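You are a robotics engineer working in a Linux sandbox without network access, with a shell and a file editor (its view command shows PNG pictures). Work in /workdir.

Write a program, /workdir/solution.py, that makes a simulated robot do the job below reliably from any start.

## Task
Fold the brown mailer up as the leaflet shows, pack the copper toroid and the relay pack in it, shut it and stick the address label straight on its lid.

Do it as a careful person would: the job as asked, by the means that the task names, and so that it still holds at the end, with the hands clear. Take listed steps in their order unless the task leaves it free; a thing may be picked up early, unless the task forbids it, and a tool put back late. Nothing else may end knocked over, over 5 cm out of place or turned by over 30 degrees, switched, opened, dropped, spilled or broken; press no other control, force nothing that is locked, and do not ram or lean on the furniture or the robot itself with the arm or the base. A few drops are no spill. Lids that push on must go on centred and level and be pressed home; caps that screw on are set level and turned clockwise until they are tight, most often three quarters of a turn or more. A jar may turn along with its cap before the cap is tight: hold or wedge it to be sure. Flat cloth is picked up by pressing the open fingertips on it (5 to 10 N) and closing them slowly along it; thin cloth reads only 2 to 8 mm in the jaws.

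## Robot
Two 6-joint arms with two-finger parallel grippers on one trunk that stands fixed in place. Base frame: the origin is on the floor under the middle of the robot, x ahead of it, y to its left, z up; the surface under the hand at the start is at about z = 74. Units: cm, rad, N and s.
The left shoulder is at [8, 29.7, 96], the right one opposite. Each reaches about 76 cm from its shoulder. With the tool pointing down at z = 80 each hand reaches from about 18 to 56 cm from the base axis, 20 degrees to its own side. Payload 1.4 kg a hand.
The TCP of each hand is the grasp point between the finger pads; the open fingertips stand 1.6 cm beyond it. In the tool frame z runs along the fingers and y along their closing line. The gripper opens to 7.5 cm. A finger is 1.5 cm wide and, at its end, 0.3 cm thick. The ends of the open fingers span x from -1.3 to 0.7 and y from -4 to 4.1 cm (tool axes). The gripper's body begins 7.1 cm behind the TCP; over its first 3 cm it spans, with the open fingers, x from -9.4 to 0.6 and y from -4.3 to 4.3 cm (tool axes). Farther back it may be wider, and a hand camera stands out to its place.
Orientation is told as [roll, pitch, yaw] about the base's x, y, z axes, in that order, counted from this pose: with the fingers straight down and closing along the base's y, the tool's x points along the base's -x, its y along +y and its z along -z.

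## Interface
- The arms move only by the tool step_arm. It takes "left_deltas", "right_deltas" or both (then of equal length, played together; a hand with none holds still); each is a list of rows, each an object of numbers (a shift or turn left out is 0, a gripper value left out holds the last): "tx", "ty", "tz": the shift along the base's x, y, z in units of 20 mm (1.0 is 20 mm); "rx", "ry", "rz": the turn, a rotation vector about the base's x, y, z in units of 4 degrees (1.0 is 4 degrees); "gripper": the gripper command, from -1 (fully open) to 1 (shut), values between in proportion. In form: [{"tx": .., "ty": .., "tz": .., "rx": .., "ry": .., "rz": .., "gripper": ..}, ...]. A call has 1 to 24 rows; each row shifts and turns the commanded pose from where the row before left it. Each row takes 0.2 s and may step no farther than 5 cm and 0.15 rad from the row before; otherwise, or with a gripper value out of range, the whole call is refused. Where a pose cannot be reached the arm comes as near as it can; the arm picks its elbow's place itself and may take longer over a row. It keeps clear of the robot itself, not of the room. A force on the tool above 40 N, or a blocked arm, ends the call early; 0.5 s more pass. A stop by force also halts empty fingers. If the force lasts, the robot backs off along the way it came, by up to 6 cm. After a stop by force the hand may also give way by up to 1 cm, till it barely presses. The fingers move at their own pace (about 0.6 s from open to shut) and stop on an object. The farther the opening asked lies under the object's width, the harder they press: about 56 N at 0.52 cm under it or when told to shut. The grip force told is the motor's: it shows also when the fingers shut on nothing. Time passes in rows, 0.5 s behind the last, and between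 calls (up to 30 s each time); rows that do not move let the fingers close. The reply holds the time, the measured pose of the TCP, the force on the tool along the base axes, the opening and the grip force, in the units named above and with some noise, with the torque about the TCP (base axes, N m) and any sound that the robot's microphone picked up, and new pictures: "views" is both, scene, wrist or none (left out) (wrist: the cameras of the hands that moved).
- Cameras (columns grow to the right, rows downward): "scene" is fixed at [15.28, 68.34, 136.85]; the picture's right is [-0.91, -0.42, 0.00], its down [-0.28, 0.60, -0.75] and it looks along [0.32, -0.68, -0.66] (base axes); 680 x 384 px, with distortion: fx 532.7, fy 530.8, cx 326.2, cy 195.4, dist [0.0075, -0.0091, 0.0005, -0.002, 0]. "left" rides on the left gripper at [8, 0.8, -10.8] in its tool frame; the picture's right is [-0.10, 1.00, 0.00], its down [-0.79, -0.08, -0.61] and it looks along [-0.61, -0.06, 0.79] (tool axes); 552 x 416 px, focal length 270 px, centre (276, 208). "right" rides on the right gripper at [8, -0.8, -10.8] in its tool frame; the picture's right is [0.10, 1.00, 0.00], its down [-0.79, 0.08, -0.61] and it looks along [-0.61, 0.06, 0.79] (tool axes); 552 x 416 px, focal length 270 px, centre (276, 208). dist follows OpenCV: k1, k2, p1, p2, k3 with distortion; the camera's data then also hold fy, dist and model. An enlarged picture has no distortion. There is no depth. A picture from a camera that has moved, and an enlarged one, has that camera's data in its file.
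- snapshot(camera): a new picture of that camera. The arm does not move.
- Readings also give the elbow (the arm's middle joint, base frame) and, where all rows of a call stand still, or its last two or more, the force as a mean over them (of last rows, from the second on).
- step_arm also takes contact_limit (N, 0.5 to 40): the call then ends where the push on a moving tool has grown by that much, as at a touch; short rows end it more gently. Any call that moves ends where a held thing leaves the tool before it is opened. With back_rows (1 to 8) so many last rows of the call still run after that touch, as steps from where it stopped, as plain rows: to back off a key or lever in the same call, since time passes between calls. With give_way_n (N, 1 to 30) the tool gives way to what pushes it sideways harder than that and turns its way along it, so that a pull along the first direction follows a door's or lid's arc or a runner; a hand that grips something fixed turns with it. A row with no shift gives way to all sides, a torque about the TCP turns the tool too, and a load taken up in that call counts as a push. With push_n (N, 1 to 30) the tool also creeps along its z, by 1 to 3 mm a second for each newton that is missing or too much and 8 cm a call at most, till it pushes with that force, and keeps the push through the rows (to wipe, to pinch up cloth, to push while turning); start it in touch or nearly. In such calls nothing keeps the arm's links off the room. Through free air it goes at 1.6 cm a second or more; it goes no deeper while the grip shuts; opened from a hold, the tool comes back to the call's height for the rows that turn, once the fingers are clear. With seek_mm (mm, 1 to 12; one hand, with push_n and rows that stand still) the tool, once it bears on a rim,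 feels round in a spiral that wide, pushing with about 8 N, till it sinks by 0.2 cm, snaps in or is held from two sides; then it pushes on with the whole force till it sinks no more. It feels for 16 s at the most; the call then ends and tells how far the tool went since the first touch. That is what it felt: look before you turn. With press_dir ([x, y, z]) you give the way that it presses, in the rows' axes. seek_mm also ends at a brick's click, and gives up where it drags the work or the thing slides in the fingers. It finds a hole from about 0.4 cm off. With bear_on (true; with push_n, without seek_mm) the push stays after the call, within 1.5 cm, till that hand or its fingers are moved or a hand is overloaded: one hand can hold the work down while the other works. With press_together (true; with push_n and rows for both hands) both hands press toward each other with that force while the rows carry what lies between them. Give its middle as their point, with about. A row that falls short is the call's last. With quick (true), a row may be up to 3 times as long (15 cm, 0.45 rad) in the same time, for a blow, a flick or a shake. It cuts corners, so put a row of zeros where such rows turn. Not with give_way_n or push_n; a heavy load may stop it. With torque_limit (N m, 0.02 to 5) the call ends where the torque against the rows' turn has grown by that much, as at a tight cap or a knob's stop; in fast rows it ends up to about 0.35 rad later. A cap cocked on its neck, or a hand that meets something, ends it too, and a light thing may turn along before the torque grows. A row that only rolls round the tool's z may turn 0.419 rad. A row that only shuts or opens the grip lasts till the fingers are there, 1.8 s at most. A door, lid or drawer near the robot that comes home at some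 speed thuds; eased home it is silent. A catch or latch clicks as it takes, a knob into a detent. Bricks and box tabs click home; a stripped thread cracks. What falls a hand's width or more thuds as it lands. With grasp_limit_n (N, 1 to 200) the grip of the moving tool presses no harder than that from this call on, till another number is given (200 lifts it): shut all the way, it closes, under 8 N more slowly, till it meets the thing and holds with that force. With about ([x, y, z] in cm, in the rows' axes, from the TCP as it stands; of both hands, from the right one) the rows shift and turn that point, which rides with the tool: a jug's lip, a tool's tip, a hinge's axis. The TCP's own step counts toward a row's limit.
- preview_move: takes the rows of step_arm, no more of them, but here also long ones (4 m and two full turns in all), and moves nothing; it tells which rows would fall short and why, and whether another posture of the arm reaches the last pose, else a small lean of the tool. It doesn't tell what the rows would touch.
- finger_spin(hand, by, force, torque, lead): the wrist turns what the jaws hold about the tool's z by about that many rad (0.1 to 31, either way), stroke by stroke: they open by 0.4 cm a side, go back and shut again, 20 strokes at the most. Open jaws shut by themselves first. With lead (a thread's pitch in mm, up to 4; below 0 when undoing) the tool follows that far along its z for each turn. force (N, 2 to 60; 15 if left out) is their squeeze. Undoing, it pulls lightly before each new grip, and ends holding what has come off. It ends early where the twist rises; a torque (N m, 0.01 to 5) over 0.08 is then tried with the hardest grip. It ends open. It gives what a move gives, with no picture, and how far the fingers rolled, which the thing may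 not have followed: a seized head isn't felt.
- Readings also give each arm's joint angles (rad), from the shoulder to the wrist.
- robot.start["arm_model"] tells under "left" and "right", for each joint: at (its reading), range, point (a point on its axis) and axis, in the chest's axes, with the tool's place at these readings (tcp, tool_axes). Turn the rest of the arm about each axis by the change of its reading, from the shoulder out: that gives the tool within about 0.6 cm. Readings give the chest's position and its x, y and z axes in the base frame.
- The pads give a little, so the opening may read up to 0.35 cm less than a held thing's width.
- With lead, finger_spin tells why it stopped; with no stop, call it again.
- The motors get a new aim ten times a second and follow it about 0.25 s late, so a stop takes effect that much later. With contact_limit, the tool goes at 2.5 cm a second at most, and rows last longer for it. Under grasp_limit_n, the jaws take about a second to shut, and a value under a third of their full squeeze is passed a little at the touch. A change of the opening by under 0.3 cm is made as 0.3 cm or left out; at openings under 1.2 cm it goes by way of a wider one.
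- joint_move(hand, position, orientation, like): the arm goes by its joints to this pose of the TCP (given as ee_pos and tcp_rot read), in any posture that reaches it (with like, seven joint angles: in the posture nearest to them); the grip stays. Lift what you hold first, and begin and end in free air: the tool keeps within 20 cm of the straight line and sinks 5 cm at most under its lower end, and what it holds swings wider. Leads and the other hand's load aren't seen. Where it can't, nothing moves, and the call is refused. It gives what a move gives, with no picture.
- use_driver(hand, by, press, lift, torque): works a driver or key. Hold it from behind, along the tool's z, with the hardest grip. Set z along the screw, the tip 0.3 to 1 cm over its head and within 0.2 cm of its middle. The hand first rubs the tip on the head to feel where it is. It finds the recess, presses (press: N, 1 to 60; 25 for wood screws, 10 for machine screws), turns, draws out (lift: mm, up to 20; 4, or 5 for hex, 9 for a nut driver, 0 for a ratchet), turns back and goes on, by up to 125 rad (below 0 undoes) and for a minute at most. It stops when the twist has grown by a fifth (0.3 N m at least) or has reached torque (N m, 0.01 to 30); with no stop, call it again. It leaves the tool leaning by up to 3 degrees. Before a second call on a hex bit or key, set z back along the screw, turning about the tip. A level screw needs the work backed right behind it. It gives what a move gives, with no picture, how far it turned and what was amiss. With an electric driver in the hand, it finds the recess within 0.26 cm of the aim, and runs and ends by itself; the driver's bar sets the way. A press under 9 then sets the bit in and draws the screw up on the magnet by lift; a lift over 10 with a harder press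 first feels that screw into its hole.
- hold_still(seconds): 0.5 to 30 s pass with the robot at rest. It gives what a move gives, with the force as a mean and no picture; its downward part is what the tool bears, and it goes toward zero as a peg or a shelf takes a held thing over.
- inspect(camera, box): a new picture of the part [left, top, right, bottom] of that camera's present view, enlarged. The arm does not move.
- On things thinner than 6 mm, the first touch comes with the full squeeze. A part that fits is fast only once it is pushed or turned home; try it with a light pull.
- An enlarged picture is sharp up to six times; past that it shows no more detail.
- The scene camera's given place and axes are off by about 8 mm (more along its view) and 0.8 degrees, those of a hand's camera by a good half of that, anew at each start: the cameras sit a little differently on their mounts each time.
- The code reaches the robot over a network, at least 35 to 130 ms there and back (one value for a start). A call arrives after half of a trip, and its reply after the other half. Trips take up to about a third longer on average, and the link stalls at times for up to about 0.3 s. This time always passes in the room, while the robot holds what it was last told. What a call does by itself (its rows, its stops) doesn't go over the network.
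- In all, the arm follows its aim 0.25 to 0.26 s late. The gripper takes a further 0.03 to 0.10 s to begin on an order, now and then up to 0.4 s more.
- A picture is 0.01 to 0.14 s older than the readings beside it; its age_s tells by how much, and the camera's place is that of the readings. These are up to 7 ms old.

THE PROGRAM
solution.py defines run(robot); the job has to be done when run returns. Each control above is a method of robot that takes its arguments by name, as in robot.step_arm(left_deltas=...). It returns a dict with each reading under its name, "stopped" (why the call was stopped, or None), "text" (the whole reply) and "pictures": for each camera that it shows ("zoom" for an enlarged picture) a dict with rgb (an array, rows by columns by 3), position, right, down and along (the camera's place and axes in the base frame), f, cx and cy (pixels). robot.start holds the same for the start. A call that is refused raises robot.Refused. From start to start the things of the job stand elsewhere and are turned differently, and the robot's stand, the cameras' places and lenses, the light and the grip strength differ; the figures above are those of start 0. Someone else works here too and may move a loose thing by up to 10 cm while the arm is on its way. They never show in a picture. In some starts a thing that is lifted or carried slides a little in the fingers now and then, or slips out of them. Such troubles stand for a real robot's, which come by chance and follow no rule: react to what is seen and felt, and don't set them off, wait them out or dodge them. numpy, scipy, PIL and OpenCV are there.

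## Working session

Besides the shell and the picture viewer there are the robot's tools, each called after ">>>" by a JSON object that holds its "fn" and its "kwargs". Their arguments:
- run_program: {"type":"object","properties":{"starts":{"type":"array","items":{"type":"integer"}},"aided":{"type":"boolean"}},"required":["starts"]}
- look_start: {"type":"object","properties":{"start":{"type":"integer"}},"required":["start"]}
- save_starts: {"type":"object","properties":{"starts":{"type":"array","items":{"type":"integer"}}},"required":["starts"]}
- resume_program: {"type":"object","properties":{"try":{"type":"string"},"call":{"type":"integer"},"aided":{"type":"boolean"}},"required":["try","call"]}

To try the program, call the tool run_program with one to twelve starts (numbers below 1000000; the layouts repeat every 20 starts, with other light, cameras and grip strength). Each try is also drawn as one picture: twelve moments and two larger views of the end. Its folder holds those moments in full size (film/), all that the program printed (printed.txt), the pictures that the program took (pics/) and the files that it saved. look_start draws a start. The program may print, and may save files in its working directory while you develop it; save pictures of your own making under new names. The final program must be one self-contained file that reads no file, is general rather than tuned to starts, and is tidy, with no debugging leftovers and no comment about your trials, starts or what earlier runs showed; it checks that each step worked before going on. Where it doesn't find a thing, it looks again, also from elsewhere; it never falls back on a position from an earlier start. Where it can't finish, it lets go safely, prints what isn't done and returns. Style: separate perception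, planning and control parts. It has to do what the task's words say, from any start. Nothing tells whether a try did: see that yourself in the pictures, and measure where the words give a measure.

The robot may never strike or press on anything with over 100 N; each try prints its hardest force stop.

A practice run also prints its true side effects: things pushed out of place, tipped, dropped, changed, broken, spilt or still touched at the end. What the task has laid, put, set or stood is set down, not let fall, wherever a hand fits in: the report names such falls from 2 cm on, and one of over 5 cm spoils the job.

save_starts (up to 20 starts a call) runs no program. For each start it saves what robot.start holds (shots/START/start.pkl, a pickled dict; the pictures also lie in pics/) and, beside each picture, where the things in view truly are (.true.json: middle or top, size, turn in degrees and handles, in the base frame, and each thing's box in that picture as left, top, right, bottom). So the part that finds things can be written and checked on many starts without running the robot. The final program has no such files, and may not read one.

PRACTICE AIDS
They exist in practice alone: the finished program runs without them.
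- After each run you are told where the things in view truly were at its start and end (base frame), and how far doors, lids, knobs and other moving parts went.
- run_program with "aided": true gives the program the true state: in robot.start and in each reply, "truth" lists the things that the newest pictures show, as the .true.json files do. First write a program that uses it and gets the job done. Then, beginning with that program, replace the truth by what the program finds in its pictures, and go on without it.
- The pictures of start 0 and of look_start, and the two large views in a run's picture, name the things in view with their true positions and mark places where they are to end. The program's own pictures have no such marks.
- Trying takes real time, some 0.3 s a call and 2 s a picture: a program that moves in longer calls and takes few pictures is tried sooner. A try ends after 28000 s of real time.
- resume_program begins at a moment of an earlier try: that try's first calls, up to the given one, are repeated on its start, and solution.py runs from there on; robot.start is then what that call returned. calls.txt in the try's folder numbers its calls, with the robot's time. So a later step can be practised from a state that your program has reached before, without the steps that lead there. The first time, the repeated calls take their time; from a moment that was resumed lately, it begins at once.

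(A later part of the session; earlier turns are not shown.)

```bash
cd /workdir; for s in 161 162 163 165 169 172 179; do echo == $s; grep -E "wedged|leaned|led\[|pressed|^lid|kept.*" runs/139_start$s/out.txt | grep -v kept | cut -c1-150 | head -9; done
```

```text
== 161
     rolled[118] r tip [ 3.3 -7.1  1.5] w 5.15 f [-7.1, -1.2, 16.2]  front=31
     rolled[137] r tip [ 3.2 -6.7  1.6] w 5.15 f [-4.7, 1.3, 16.3]  front=44
     curled[352] r tip [7.3 0.4 2.1] w 2.46 f [-0.2, 2.5, 4.9]  ri=70 ro=88 rfe=89 rt=92 rbe=89 lfe=88 front=87 lbe=89 back=82
     curled[385] l tip [-7.5  0.5  2.1] w 2.42 f [-0.5, -3.1, 4.2]  li=61 lo=89 lt=98 lfe=89 lbe=89 front=88
     wedged[537] l tip [-0.5  1.4 12. ] w 4.52 f [5.7, -1.2, 1.2]  
     leaned[553] l tip [-0.4 -0.8  9.6] w 4.29 f [4.1, 0.9, 6.6]  
lid: a hand was stopped
     wedged[586] l tip [-0.6  0.8 11.1] w 4.49 f [9.5, -1.6, 1.6]  
     leaned[599] l tip [-0.5 -1.5  9.1] w 4.29 f [4.0, -2.2, -0.5]  
== 162
     rolled[153] l tip [-3.2 -7.   1.5] w 5.22 f [-7.6, 3.4, 19.3]  front=30
     rolled[170] l tip [-3.2 -6.6  1.5] w 5.11 f [-6.8, 4.1, 19.3]  front=45
     curled[383] l tip [-7.5  0.5  2.1] w 2.41 f [-1.4, -2.2, 4.8]  li=69 lo=88 lt=92 lfe=89 lbe=89 rfe=87 front=88 rbe=88 back=82
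     curled[427] r tip [7.6 0.3 2.2] w 2.41 f [-1.1, 2.4, 5.0]  ri=60 ro=89 rt=98 rfe=89 rbe=89 front=89
     wedged[592] l tip [-0.3  1.3 12. ] w 4.54 f [7.2, -0.6, 1.0]  
     leaned[599] l tip [-0.6 -1.5  9.1] w 4.28 f [5.5, -0.7, 2.6]  
     led[613] l tip [-0.6 -2.3  6.7] w 3.85 f [-0.5, 2.2, 7.1]  
     pressed[615] l tip [-1.2 -3.8  5.6] w 6.41 f [3.3, 0.6, 15.7]  lid=91 tuck=88 front=89 lg=91 back=91
== 163
     rolled[95] r tip [ 3.1 -7.   1.6] w 5.16 f [-9.5, -5.0, 17.3]  front=32
     curled[324] r tip [7.6 0.4 2.2] w 2.47 f [-0.6, 2.6, 4.5]  ri=70 ro=88 rt=92 rfe=89 rbe=89 lfe=88 front=87 lbe=84 back=82
     curled[357] l tip [-7.3  0.4  2.1] w 2.40 f [-0.8, -2.8, 4.9]  li=61 lo=89 lt=98 lfe=89 lbe=89 front=88
     wedged[583] r tip [ 0.4  1.5 12.2] w 4.51 f [8.8, 2.2, 2.6]  
     leaned[593] r tip [ 0.7 -1.1  9.2] w 4.27 f [5.5, 5.0, 0.8]  
     led[610] r tip [ 0.6 -2.1  6.9] w 3.77 f [1.9, 0.5, 4.5]  
     pressed[612] r tip [ 1.5 -3.7  5.6] w 6.38 f [0.3, -4.5, 17.9]  front=89 tuck=88 lid=91 rg=88 back=91 lg=90
== 165
     rolled[105] l tip [-6.8 -7.   1.5] w 5.21 f [-7.3, 0.6, 19.8]  front=32
     rolled[126] l tip [-6.9 -6.7  1.6] w 5.10 f [-5.5, 1.1, 17.8]  front=46
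     curled[351] r tip [7.7 0.3 1.9] w 2.39 f [-1.0, 2.2, 4.9]  ri=69 ro=88 rt=90 rfe=89 rbe=89 lfe=89 front=87 lbe=85 back=81
     curled[383] l tip [-7.3  0.8  2.4] w 2.44 f [-1.2, -2.7, 4.8]  li=61 lo=88 lt=98 lfe=89 lbe=89 front=88
     wedged[532] l tip [-0.7  1.4 12.1] w 4.49 f [9.9, -2.8, 3.5]  
     leaned[547] l tip [-0.6 -1.   9.3] w 4.16 f [8.6, 0.6, 2.6]  
     led[555] l tip [-0.5 -2.2  7. ] w 3.76 f [2.2, 0.8, 8.0]  
     pressed[557] l tip [-0.9 -2.7  6.3] w 6.43 f [2.5, 1.5, 15.0]  lid=69 tuck=110 front=89 lg=89 back=91 rg=88
     wedged[573] l tip [-0.8  1.  11.1] w 4.56 f [9.8, -1.8, -0.5]  
== 169
     rolled[128] l tip [-6.5 -7.   1.6] w 5.03 f [-2.9, 0.7, 18.7]  front=32
     rolled[148] r tip [ 3.2 -6.5  1.5] w 4.99 f [-5.7, -1.6, 15.1]  front=47
     curled[383] r tip [7.7 0.3 2.1] w 2.38 f [0.3, 3.1, 5.5]  ri=69 ro=88 rfe=89 rt=93 rbe=89 lfe=89 front=87 lbe=89 back=83
     curled[415] l tip [-9.  -0.3  1.4] w 2.42 f [-1.2, -0.8, 3.2]  lfe=85 lbe=85 front=88
     curled[448] l tip [-7.5  0.8  2.3] w 2.46 f [-1.8, -3.1, 6.7]  li=66 lo=88 lt=94 lbe=89 lfe=89 front=88
     wedged[629] l tip [-0.4  1.4 12. ] w 4.52 f [11.3, -6.3, 2.9]  
     leaned[642] l tip [-0.7 -1.1  9.2] w 4.25 f [5.1, -3.8, 1.3]  
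     led[653] l tip [-0.5 -2.3  6.8] w 3.82 f [0.6, 0.1, 7.1]  
     pressed[655] l tip [-1.  -3.8  5.6] w 6.40 f [2.1, 0.0, 12.0]  lid=91 tuck=88 front=89 lg=90 back=91
== 172
     rolled[120] r tip [ 6.8 -6.9  1.4] w 5.22 f [-4.3, -2.7, 17.7]  front=33
     rolled[136] l tip [-3.3 -6.8  1.6] w 5.08 f [-4.6, 0.1, 15.4]  front=47
     curled[347] r tip [7.4 0.4 2.3] w 2.38 f [-0.3, 3.1, 6.1]  ri=70 ro=88 rt=91 rfe=89 rbe=89 lfe=88 front=87 lbe=88 back=82
     curled[376] l tip [-7.6  0.3  2.3] w 2.41 f [-1.5, -1.0, 7.5]  li=58 lo=90 lt=99 lfe=89 lbe=89 front=88
     wedged[536] r tip [ 0.5  1.3 12.1] w 4.57 f [8.4, 4.2, 1.7]  
     leaned[550] r tip [ 0.5 -1.1  9.5] w 4.25 f [-2.4, -6.3, 4.5]  
     led[561] r tip [ 0.6 -2.2  7. ] w 3.74 f [0.4, -1.0, 7.7]  
     pressed[563] r tip [ 0.8 -2.9  5.8] w 6.41 f [3.4, 0.0, 10.7]  lid=86 tuck=93 front=89 rg=88 back=91
== 179
     rolled[125] l tip [-3.2 -6.6  1.2] w 4.44 f [-3.8, -0.1, 11.4]  
     rolled[144] l tip [-3.1 -6.7  1.2] w 4.58 f [-2.9, -0.2, 14.5]  
     rolled[163] l tip [-3.2 -6.6  1.2] w 4.61 f [-4.4, 0.2, 14.7]  
     rolled[182] l tip [-3.1 -6.7  1.5] w 5.10 f [-5.2, 1.3, 13.3]  front=33
     rolled[202] l tip [-3.2 -6.7  1.5] w 5.08 f [-2.4, -1.1, 15.4]  front=48
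     curled[587] l tip [-7.2  0.5  2. ] w 2.38 f [-0.9, -2.2, 4.9]  li=70 lo=88 lt=91 lfe=89 lbe=89 rfe=88 front=88 rbe=91 back=82
     curled[633] r tip [7.4 0.4 2.3] w 2.44 f [-2.0, 1.0, 5.1]  ri=61 ro=89 rt=98 rfe=89 rbe=89 front=90
     wedged[818] r tip [ 0.2  1.3 12.1] w 4.52 f [6.7, 4.3, 2.4]  
     leaned[827] r tip [ 0.6 -1.2  9.2] w 4.26 f [-1.4, 3.6, -0.8]  
```

```bash
cd /workdir && cat src/40_control.py
```

```text
# ---------------------------------------------------------------- control

JOINT_FRICTION = rad([0.42, 0.45, 0.5, 0.88, 1.0, 0.9])  # how far each joint trails its command without a load
LOAD_FRICTION = vec(0.15, 0.16, 0.165, 0.06, 0.1, 0.1)  # the share of its load that adds to that
SAG = 0.04  # the share of the arm's weight that the motors leave uncarried
JOINT_DELAY = vec(0, 0, 0, 0.9, 0.9, 0.8)  # rows by which the wrist follows later than the arm
WRIST_LEVERS = vec(0, 0, 0, 24, 17, 2)  # cm from the wrist's joints to the fingertips


class Arm:
    """One arm: turns true tool poses into commands, with its errors and friction allowed for."""

    def __init__(self, start, hand, belief):
        self.hand, self.belief = hand, belief
        self.kinematics = Kinematics(start, hand)
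        self.drive, self.trim, self.lead = np.zeros((3, 6))
        self.width, self.lost = OPEN, False
        self.read(start)
        self.command = self.reading
        self.aim = self.q
        self.mount = inv(self.reading) @ Picture(start["pictures"][hand], hand).read

    def read(self, reply):
        self.reading = read_pose(reply, self.hand)
        self.q = self.kinematics.solve(self.reading, self.kinematics.angles(reply))[0]
        self.opening = reply[self.hand + "_grip_width"]

    def forget_command(self):
        self.command, self.aim = self.reading, self.q

    def basis(self, q):
        return error_basis(self.kinematics, q, self.drive)

    def true_pose(self, q):
        return twisted(self.kinematics.chain(q)[0], self.belief.arm_error(self.hand, self.basis(q)))

    @property
    def tool(self):
        return self.true_pose(self.q)

    @property
    def goal(self):
        return self.true_pose(self.aim)

    def shortfalls(self):
        """By how much each joint's error keeps the two fingertips from their aims."""
        tool, points, axes = self.kinematics.chain(self.q)
        tips = apply(tool, [[0, s * self.width / 2, TIP] for s in (-1, 1)])
        return np.hstack([np.cross(axes, tip - points) for tip in tips]) * (self.aim - self.q)[:, None] / math.sqrt(2)

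    @property
    def miss(self):
        return np.linalg.norm(self.shortfalls().sum(0))

    def weight(self, q):
        """By how much the arm's own weight would bend its joints."""
        return -100 * gravity_torques(*self.kinematics.chain(q)) / self.kinematics.STIFFNESS

    def joints_for(self, target, seed):
        """Joint readings at which the tool is truly at the target, and the miss in cm."""
        q = seed
        for _ in range(2):
            error = self.belief.arm_error(self.hand, self.basis(q))
            q, miss = self.kinematics.solve(twisted(target, -error), q)
        return q, miss

    def correct(self):
        """Sets the leads so that the joints that are most to blame take out part of the last move's error."""
        error, shares = self.aim - self.q, self.shortfalls()
        off = shares @ unit(shares.sum(0)) > max(0.04, self.miss / 4)
        onward = np.clip(self.trim + 0.6 * error, -rad(1), rad(1))
        backward = -0.3 * np.sign(error) * (JOINT_FRICTION + LOAD_FRICTION * np.abs(self.weight(self.aim)))
        self.trim = np.where(off, np.where(error * self.drive > 0, onward, backward), self.trim)
        self.drive = np.where(off, np.sign(error), self.drive)

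    def course(self, path):
        """The joint angles from the present aim through a list of steps."""
        angles = [self.aim]
        for step in path:
            q, miss = self.joints_for(step.target, angles[-1])
            if miss > 0.3:
                raise Trouble(f"out of the {self.hand} arm's reach")
            angles.append(q)
        return angles

    def rows(self, path, angles):
        """The commands for a list of steps and their course, and one more in which the wrist comes to rest."""
        moves = np.diff(angles + angles[-1:] * 2, axis=0)
        ahead = JOINT_DELAY * (moves[:-1] + moves[1:]) / 2
        ahead[0] += JOINT_DELAY * moves[0] / 2
        rows = []
        for step, q, extra in zip(path + path[-1:], angles[1:] + angles[-1:], ahead):
            self.width = self.width if step.width is None else step.width
            rows.append(self.row(q, step.force, step.at, extra))
        return rows

    def row(self, q, force=None, at=None, ahead=0.0):
        """The next command on the way to these joint angles, while pushing with a force."""
        lead = np.zeros(6) if force is None else self.kinematics.lead(q, force, at)
        drive = np.clip(self.drive + (q - self.aim + 0.2 * (lead - self.lead)) / rad(0.05), -1, 1)
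        self.trim = np.where(drive * self.drive > 0, self.trim, 0) * np.exp(-np.abs(q - self.aim) / rad(15))
        self.drive, self.aim, self.lead = drive, q, lead
        weight = self.weight(q)
        friction = JOINT_FRICTION + LOAD_FRICTION * np.abs(weight + lead)
        q = q + 0.92 * drive * friction + SAG * weight + self.trim + lead + ahead
        target = self.kinematics.chain(np.clip(q, *(self.kinematics.limits + [0.02, -0.02]).T))[0]
        distance, angle = gap(self.command, target)
        target = blend(self.command, target, min(1.0, 4.9 / max(distance, 1e-9), 0.148 / max(angle, 1e-9)))
        shift = (target[:3, 3] - self.command[:3, 3]) / 2
        turn = deg(rotvec(target[:3, :3] @ self.command[:3, :3].T)) / 4
        self.command = target
        row = dict(zip(("tx", "ty", "tz", "rx", "ry", "rz"), map(float, np.r_[shift, turn])))
        row["gripper"] = float(np.clip(1 - 2 * self.width / OPEN, -1, 1))
        return row


class Rig:
    """The robot: both arms and the cameras."""

    def __init__(self, robot):
        self.robot, self.belief = robot, Belief()
        self.arms = {hand: Arm(robot.start, hand, self.belief) for hand in HANDS}
        self.room = Room({hand: arm.kinematics for hand, arm in self.arms.items()}, self.belief)
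        self.reply, self.clicks = robot.start, 0

    def send(self, rows, **options):
        """One call; returns the number of rows that were played."""
        self.reply = self.robot.step_arm(**{hand + "_deltas": r for hand, r in rows.items()}, **options)
        for arm in self.arms.values():
            arm.read(self.reply)
        self.clicks += "click" in str(self.reply.get("heard"))
        stop = self.reply["stopped"]
        for hand in rows if stop else ():
            self.arms[hand].forget_command()
        if "out of reach" in self.reply["text"]:
            for hand in rows:
                self.arms[hand].lost = True
            self.room.caution = min(self.room.caution + 0.4, 1.6)
            raise Trouble("a move fell short")
        if not stop:
            return len(next(iter(rows.values())))
        if "left the tool" not in stop:
            raise Trouble("a hand was stopped")
        row = re.search(r"row (\d+)", stop)
        return int(row[1]) if row else 1

    def play(self, paths, **options):
        """Plays lists of steps, one for each hand, together, and the slower the farther a wrist has to turn."""
        count = max(map(len, paths.values()))
        paths = {hand: [Step(self.arms[hand].goal)] + path + path[-1:] * (count - len(path)) for hand, path in paths.items()}
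        turns = [np.diff(self.room.postures(hand, [step.target for step in path]).q, axis=0) for hand, path in paths.items()]
        parts = np.clip(np.ceil((np.abs(turns) @ WRIST_LEVERS).max(0)), 1, 5).astype(int)
        self.play_rows({hand: [Step(blend(a.target, b.target, (k + 1) / n), b.width, b.force, b.at)
                               for a, b, n in zip(path, path[1:], parts) for k in range(n)] for hand, path in paths.items()}, **options)

    def play_rows(self, paths, **options):
        """Plays lists of steps, a row for each step."""
        first, count = 0, max(map(len, paths.values()))
        while first < count:
            part = range(first, min(first + 23, count))
            steps = {hand: [path[min(i, len(path) - 1)] for i in part] for hand, path in paths.items()}
            courses = {hand: self.arms[hand].course(path) for hand, path in steps.items()}
            played = self.send({hand: self.arms[hand].rows(steps[hand], courses[hand]) for hand in paths}, **options)
            first += min(played, len(part)) if not self.reply["stopped"] else max(1, min(played, len(part)) - 1)

    def grip(self, hand, width, limit=200):
        """Moves only the fingers, with a limit to their force, and waits for them."""
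        self.arms[hand].width = width
        self.send({hand: [{"gripper": 1 - 2 * width / OPEN}] * 2}, grasp_limit_n=limit)

    def reset_command(self, hand):
        """In free air: has the robot take the hand's present pose for its command."""
        self.reply = self.robot.joint_move(hand=hand, position=self.reply[hand + "_ee_pos"], orientation=self.reply[hand + "_tcp_rot"],
                                           like=self.reply[hand + "_joint angles"])
        self.arms[hand].forget_command()
        self.arms[hand].read(self.reply)
        self.arms[hand].lost = False

    def line(self, start, end, speed=2.5, **step):
        distance, angle = gap(start, end)
        count = max(1, math.ceil(max(distance / speed, angle / min(0.1, speed * 0.06))))
        return [Step(blend(start, end, (i + 1) / count), **step) for i in range(count)]

    def go(self, speed=2.5, width=None, force=None, rest=0, **targets):
        """Straight moves of one or both hands."""
        self.play({hand: self.line(self.arms[hand].goal, target, speed, width=width, force=force)
                   + [Step(target, width, force)] * rest for hand, target in targets.items()})

    def rise(self, hand, height):
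        now = {other: self.room.postures(other, arm.goal).q for other, arm in self.arms.items()}
        stages = sweep(self.room, [now, {**now, hand: lifted(self.room, hand, self.arms[hand].goal, height)}], 3.5, 0.11)
        self.play_rows({hand: [Step(stage[hand]) for stage in stages]})

    def travel(self, widths=None, **targets):
        """Takes one or both hands through free air to these poses; the fingers move on the way."""
        widths = widths or {}
        for hand in targets:
            if self.arms[hand].lost:
                self.reset_command(hand)
        card = apply(self.belief.box, mailer_points(self.belief.angles))
        jaws = {hand: (arm.width, widths.get(hand, arm.width)) for hand, arm in self.arms.items()}
        if any(self.room.postures(hand, tool).margin < 0 for hand, tool in targets.items()):
            raise Trouble("a place is out of reach")
        stages, clear = plan_route(self.room, {hand: arm.goal for hand, arm in self.arms.items()}, targets, jaws, card)
        self.play_rows({hand: [Step(stage[hand], jaws[hand][int(row >= clear)]) for row, stage in enumerate(stages)]
                        for hand in HANDS if hand in targets or hand in widths})

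    def settle(self, *hands, within=0.12, tries=4):
        """In free air: corrects the hands until their fingertips are where they were sent."""
        for _ in range(tries):
            arms = [self.arms[hand] for hand in hands if self.arms[hand].miss > within]
            if not arms:
                break
            for arm in arms:
                arm.correct()
            self.send({arm.hand: [arm.row(arm.aim) for _ in range(2)] for arm in arms})

    def wrap_picture(self, data, source):
        picture = Picture(data, source)
        joints = [arm.kinematics.chain(arm.q)[1] for hand, arm in self.arms.items() if hand != source]
        picture.sleeves = np.vstack([np.linspace(points[i], points[i + 1], 12) for points in joints for i in (1, 2)])
        if source != "scene":
            arm = self.arms[source]
            picture.tool, picture.basis, picture.mount = arm.reading, arm.basis(arm.q), arm.mount
            picture.opening = arm.opening
        self.belief.place_camera(picture)
        return picture

    def picture(self, source, box=None):
        if box is None:
            return self.wrap_picture(self.robot.snapshot(camera=source)["pictures"][source], source)
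        reply = self.robot.inspect(camera=source, box=[int(v) for v in box])
        return self.wrap_picture(reply["pictures"]["zoom"], source)
```

```bash
cd /workdir && for s in 161 165; do echo == $s; sed -n '/TASK lid/,$p' runs/139_start$s/out.txt | cut -c1-170 | head -34; done; for s in 162 163 169 172; do echo == $s; sed -n '/TASK lid/,$p' runs/139_start$s/out.txt | grep -E "look|obs" | head -3 | cut -c1-150; done
```

```text
== 161
TASK lid call 528 t 1192 real 1596 cpu 130
  look[532] box [ 38.5   0.6 -93.4] err [-0.3  0.  -0.4] tuck=58/63 rt=80/88!! ri=98/90!!
     held[533] r tip [ 1.9 -5.3  3.5] w 0.00 f [-4.1, -0.8, 3.8]  
  look[536] box [ 38.5   0.4 -93.4] err [-0.3 -0.2 -0.4] tuck=58/62 rt=80/88!! ri=98/90!!
     wedged[537] l tip [-0.5  1.4 12. ] w 4.52 f [5.7, -1.2, 1.2]  
     kept[540] l tip [-0.6  0.4 11.4] w 4.49 f [7.5, -3.1, 1.3] lag [ 0.   0.2 -0. ] more [ 0.2  0.9 -0.1] 
     kept[544] l tip [-0.8  0.1 10.6] w 4.41 f [8.5, -0.9, -0.6] lag [ 0.3 -0.1  0.1] more [ 1.6 -0.2  0.5] 
   [545] stopped in row 2 (left hand): the held thing left the tool; the commanded pose is now the measured one
     kept[549] l tip [-0.2 -0.5 10.1] w 4.25 f [2.8, -1.5, 5.3] lag [-0.4 -0.1 -0. ] more [ 0.1 -1.   0.1] 
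     kept[553] l tip [-0.4 -0.8  9.6] w 4.29 f [4.1, 0.9, 6.6] lag [-0.2 -0.3 -0.3] more [-0.8 -2.7 -1.4] 
     leaned[553] l tip [-0.4 -0.8  9.6] w 4.29 f [4.1, 0.9, 6.6]  
   [554] stopped in row 7 (left hand): the held thing left the tool; the commanded pose is now the measured one
   [556] stopped in row 8 (left hand): the held thing left the tool; the commanded pose is now the measured one
     kept[557] l tip [-0.5 -0.9  8.6] w 3.71 f [5.6, -2.0, 0.3] lag [-0.  -0.2  0. ] more [-0.  -0.3  0. ] 
     kept[561] l tip [-0.5 -1.3  8.2] w 3.74 f [4.5, 0.1, 6.4] lag [ 0.  -0.2 -0.1] more [-0.  -1.5 -0.7] 
     kept[565] l tip [-0.6 -1.6  7.7] w 3.74 f [2.4, 3.1, 9.0] lag [ 0.1 -0.1 -0.2] more [ 0.1 -2.6 -2.3] 
   [567] stopped in row 2 (left hand): the arm was blocked (hand on something outside); the commanded pose is now the m
lid: a hand was stopped
     trouble: tuck=81 rg=88 front=90 lid=13 lg=90 back=91 ['shut', 'shut', 'keep_to', 'play', 'play', 'play_rows', '<lambda>', '_', 'send']
  obs[577] box [ 35.9   0.6 -93.8] err [-0.3  0.   0.2] lid=13/12 tuck=81/81 lt=82/88!! li=96/88!! lg=90/97!! rt=80/88!! ri=98/90!! rg=88/95!!
TASK lid call 577 t 1268 real 1687 cpu 137
  look[581] box [ 35.9   0.6 -93.8] err [-0.3  0.   0.2] lg=90/96!! rt=80/88!! ri=98/90!! rg=88/94!!
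     held[582] r tip [ 1.7 -5.1  3.6] w 0.00 f [-4.8, -1.7, 4.1]  
  look[585] box [ 36.    0.8 -94.1] err [-0.2  0.2 -0.1] lg=90/96!! rt=80/88!! ri=98/90!! rg=88/94!!
     wedged[586] l tip [-0.6  0.8 11.1] w 4.49 f [9.5, -1.6, 1.6]  
     kept[590] l tip [-0.5 -0.  11. ] w 4.49 f [-1.5, -0.2, 0.6] lag [-0.1  0.2  0.2] more [-0.1  2.3  2.4] 
     kept[592] l tip [-0.5 -0.2 10.7] w 4.41 f [7.2, -1.3, 1.0] lag [-0.  -0.2 -0.1] more [-0.1  1.7  2.1] 
     kept[596] l tip [-0.5 -0.9 10. ] w 4.37 f [1.2, 2.9, 6.8] lag [-0. -0. -0.] more [-0.3  0.5  1.2] 
     kept[599] l tip [-0.5 -1.5  9.1] w 4.29 f [4.0, -2.2, -0.5] lag [-0.1  0.1  0.2] more [-0.4  1.   2. ] 
     leaned[599] l tip [-0.5 -1.5  9.1] w 4.29 f [4.0, -2.2, -0.5]  
     kept[604] l tip [-0.5 -1.6  8.3] w 3.74 f [-1.5, -0.6, -2.1] lag [-0.1  0.1  0.2] more [-0.1  1.6  1.9] 
     kept[607] l tip [-0.5 -1.7  7.9] w 3.74 f [0.8, 0.7, 5.4] lag [-0.1 -0.1  0. ] more [-0.5  0.4  1.1] 
     kept[608] l tip [-0.5 -1.9  7.4] w 3.74 f [0.7, 1.0, 7.1] lag [-0.1 -0.1 -0.1] more [-0.5  0.2  1.1] 
     kept[609] l tip [-0.5 -2.2  6.9] w 3.74 f [-0.4, 1.0, 7.2] lag [-0.1 -0.1 -0.1] more [-0.6  0.   0.9] 
== 165
TASK lid call 524 t 1201 real 1568 cpu 124
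  look[527] box [ 38.5   0.8 -96.8] err [-0.1 -0.3 -0.8] lt=83/89!! lg=89/93 rt=79/89!! ri=99/89!!
     held[528] r tip [ 0.5 -5.2  3.5] w 0.00 f [-3.5, -1.8, 2.8]  
  look[531] box [ 38.7   0.6 -96.8] err [ 0.1 -0.5 -0.8] li=96/90!! rt=79/89!! ri=99/89!!
     wedged[532] l tip [-0.7  1.4 12.1] w 4.49 f [9.9, -2.8, 3.5]  
     kept[536] l tip [-0.6  0.2 11.5] w 4.37 f [-0.7, 0.2, 7.4] lag [ 0.1  0.3 -0.3] more [ 0.7  1.4 -1.5] 
     kept[540] l tip [-0.6 -0.3 10.7] w 4.37 f [-1.6, 1.1, 0.9] lag [0.1 0.2 0. ] more [ 1.2  2.8 -1.3] 
     kept[544] l tip [-0.7 -0.3 10. ] w 4.35 f [4.4, 0.5, 4.3] lag [ 0.1 -0.3  0. ] more [ 1.8  0.4 -1.5] 
   [545] stopped in row 2 (left hand): the held thing left the tool; the commanded pose is now the measured one
     kept[547] l tip [-0.6 -1.   9.3] w 4.16 f [8.6, 0.6, 2.6] lag [ 0.  -0.1  0.1] more [ 1.8 -0.1 -1.5] 
     leaned[547] l tip [-0.6 -1.   9.3] w 4.16 f [8.6, 0.6, 2.6]  
   [549] stopped in row 3 (left hand): the held thing left the tool; the commanded pose is now the measured one
     kept[550] l tip [-0.4 -1.4  8.7] w 3.61 f [5.5, -1.9, 2.5] lag [-0.1  0.2 -0. ] more [-0.1  0.2 -0. ] 
     kept[551] l tip [-0.5 -1.5  8.2] w 3.74 f [4.0, -1.3, 0.2] lag [-0.1 -0.1 -0.2] more [-0.2  0.1 -0.3] 
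     kept[554] l tip [-0.5 -1.7  7.7] w 3.76 f [2.1, 0.4, 6.8] lag [-0.  -0.1 -0.2] more [-0.3 -0.8 -1.4] 
     kept[555] l tip [-0.5 -2.2  7. ] w 3.76 f [2.2, 0.8, 8.0] lag [-0.   0.1 -0.1] more [-0.4 -0.7 -1.5] 
     led[555] l tip [-0.5 -2.2  7. ] w 3.76 f [2.2, 0.8, 8.0]  
     pressed[557] l tip [-0.9 -2.7  6.3] w 6.43 f [2.5, 1.5, 15.0]  lid=69 tuck=110 front=89 lg=89 back=91 rg=88
  obs[565] box [ 36.8   0.7 -89.9] err [ 0.  -0.3 -0.9] lid=35/36 tuck=80/76 lt=83/89!! li=96/90!! lg=89/89 rt=79/89!! ri=99/89!! rg=88/89
TASK lid call 565 t 1301 real 1688 cpu 129
  look[569] box [ 36.8   0.6 -89.9] err [ 0.  -0.4 -0.9] tuck=80/76 lt=83/89!! rt=79/89!! ri=99/89!!
     held[570] r tip [ 1.4 -5.2  4. ] w 0.00 f [-5.0, -2.2, 2.2]  
  look[572] box [ 36.7   0.6 -90.1] err [-0.1 -0.4 -1.1] tuck=80/76 rt=79/89!! ri=99/89!!
     wedged[573] l tip [-0.8  1.  11.1] w 4.56 f [9.8, -1.8, -0.5]  
     kept[576] l tip [-0.5  0.4 11.2] w 4.56 f [0.1, -0.2, -4.3] lag [-0.   0.1  0.1] more [1.2 2.5 1.6] 
     kept[579] l tip [-0.4 -0.2 10.6] w 4.56 f [-1.1, 1.1, 1.0] lag [-0.2  0.1  0.1] more [0.3 2.2 1.5] 
     kept[580] l tip [-0.5 -0.5 10. ] w 4.26 f [6.5, -1.4, -1.1] lag [-0.1 -0.1  0.1] more [0.3 2.  1.5] 
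     kept[581] l tip [-0.5 -0.9  9.5] w 4.26 f [5.5, -3.1, -2.0] lag [-0.  -0.2 -0.1] more [0.2 1.7 1.4] 
     leaned[581] l tip [-0.5 -0.9  9.5] w 4.26 f [5.5, -3.1, -2.0]  
     kept[585] l tip [-0.3 -1.2  8.7] w 3.59 f [-0.4, 1.1, -3.0] lag [-0.2 -0.  -0. ] more [0.5 1.2 1.7] 
     kept[587] l tip [-0.5 -1.6  8. ] w 3.91 f [1.3, 0.6, 3.6] lag [-0.   0.   0.1] more [0.2 0.3 0.9] 
     kept[588] l tip [-0.5 -1.7  7.6] w 3.91 f [2.1, 0.6, 5.2] lag [-0.  -0.1 -0.1] more [0.1 0.2 0.8] 
     kept[589] l tip [-0.5 -1.9  7. ] w 3.91 f [1.8, 0.3, 4.5] lag [-0.  -0.2 -0.1] more [ 0.1 -0.   0.7] 
     led[589] l tip [-0.5 -1.9  7. ] w 3.91 f [1.8, 0.3, 4.5]  
== 162
  look[587] box [ 37.2   3.3 -91. ] err [0.7 0.3 1. ] tuck=57/63!! rt=83/89!! ri=95/89!!
  look[591] box [ 37.2   3.1 -91.2] err [0.7 0.1 0.8] tuck=57/62 rt=83/89!! ri=95/89!!
  obs[623] box [ 37.4   3.4 -88.5] err [0.7 0.3 0.5] lid=91/94 lt=80/88!! li=99/90!! lg=91/90 rt=83/89!! ri=95/89!! rg=88/89
== 163
  look[580] box [ 37.6   0.6 -96.8] err [0.  1.3 2.2] lid=1/-1 tuck=66/109!! lt=84/88 li=94/89 lg=90/92 ri=96/89!!
  look[582] box [ 37.6   0.6 -94.9] err [0.  1.3 4.1] tuck=66/109!! lt=84/88 li=94/89 rt=82/89!! ri=96/89!!
  obs[620] box [ 38.5   0.4 -97.8] err [0.  1.3 2.2] front=89/90 back=91/89 lid=91/93 tuck=88/81!! lt=84/88 li=94/89 lg=90/90 rt=82/89!! ri=96/89!! rg
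== 169
  look[612] box [ 37.7   0.6 -93.2] err [-0.4 -0.4 -1.2] tuck=59/64!! lg=90/93 rt=80/88!! ri=98/90!!
  obs[622] box [ 37.1 -11.5 -86.8] err [-0.5 -0.4 -0.8] tuck=59/64 lt=81/88!! li=98/88!! lg=90/91 rt=80/88!! ri=98/90!! rg=87/88
  look[625] box [ 37.1 -11.5 -86.7] err [-0.5 -0.4 -0.7] tuck=59/64 rt=80/88!! ri=98/90!!
== 172
  look[522] box [ 36.5   1.  -85.9] err [-0.9  0.3  1.1] tuck=58/61 li=93/89
  obs[531] box [ 37.   11.7 -97. ] err [-1.   0.3  1. ] tuck=58/60 lt=86/88 lg=90/92 rt=79/88!! ri=99/91!! rg=88/89
  look[533] box [ 37.   11.6 -97. ] err [-1.   0.2  1. ] li=93/89 lg=90/92
```

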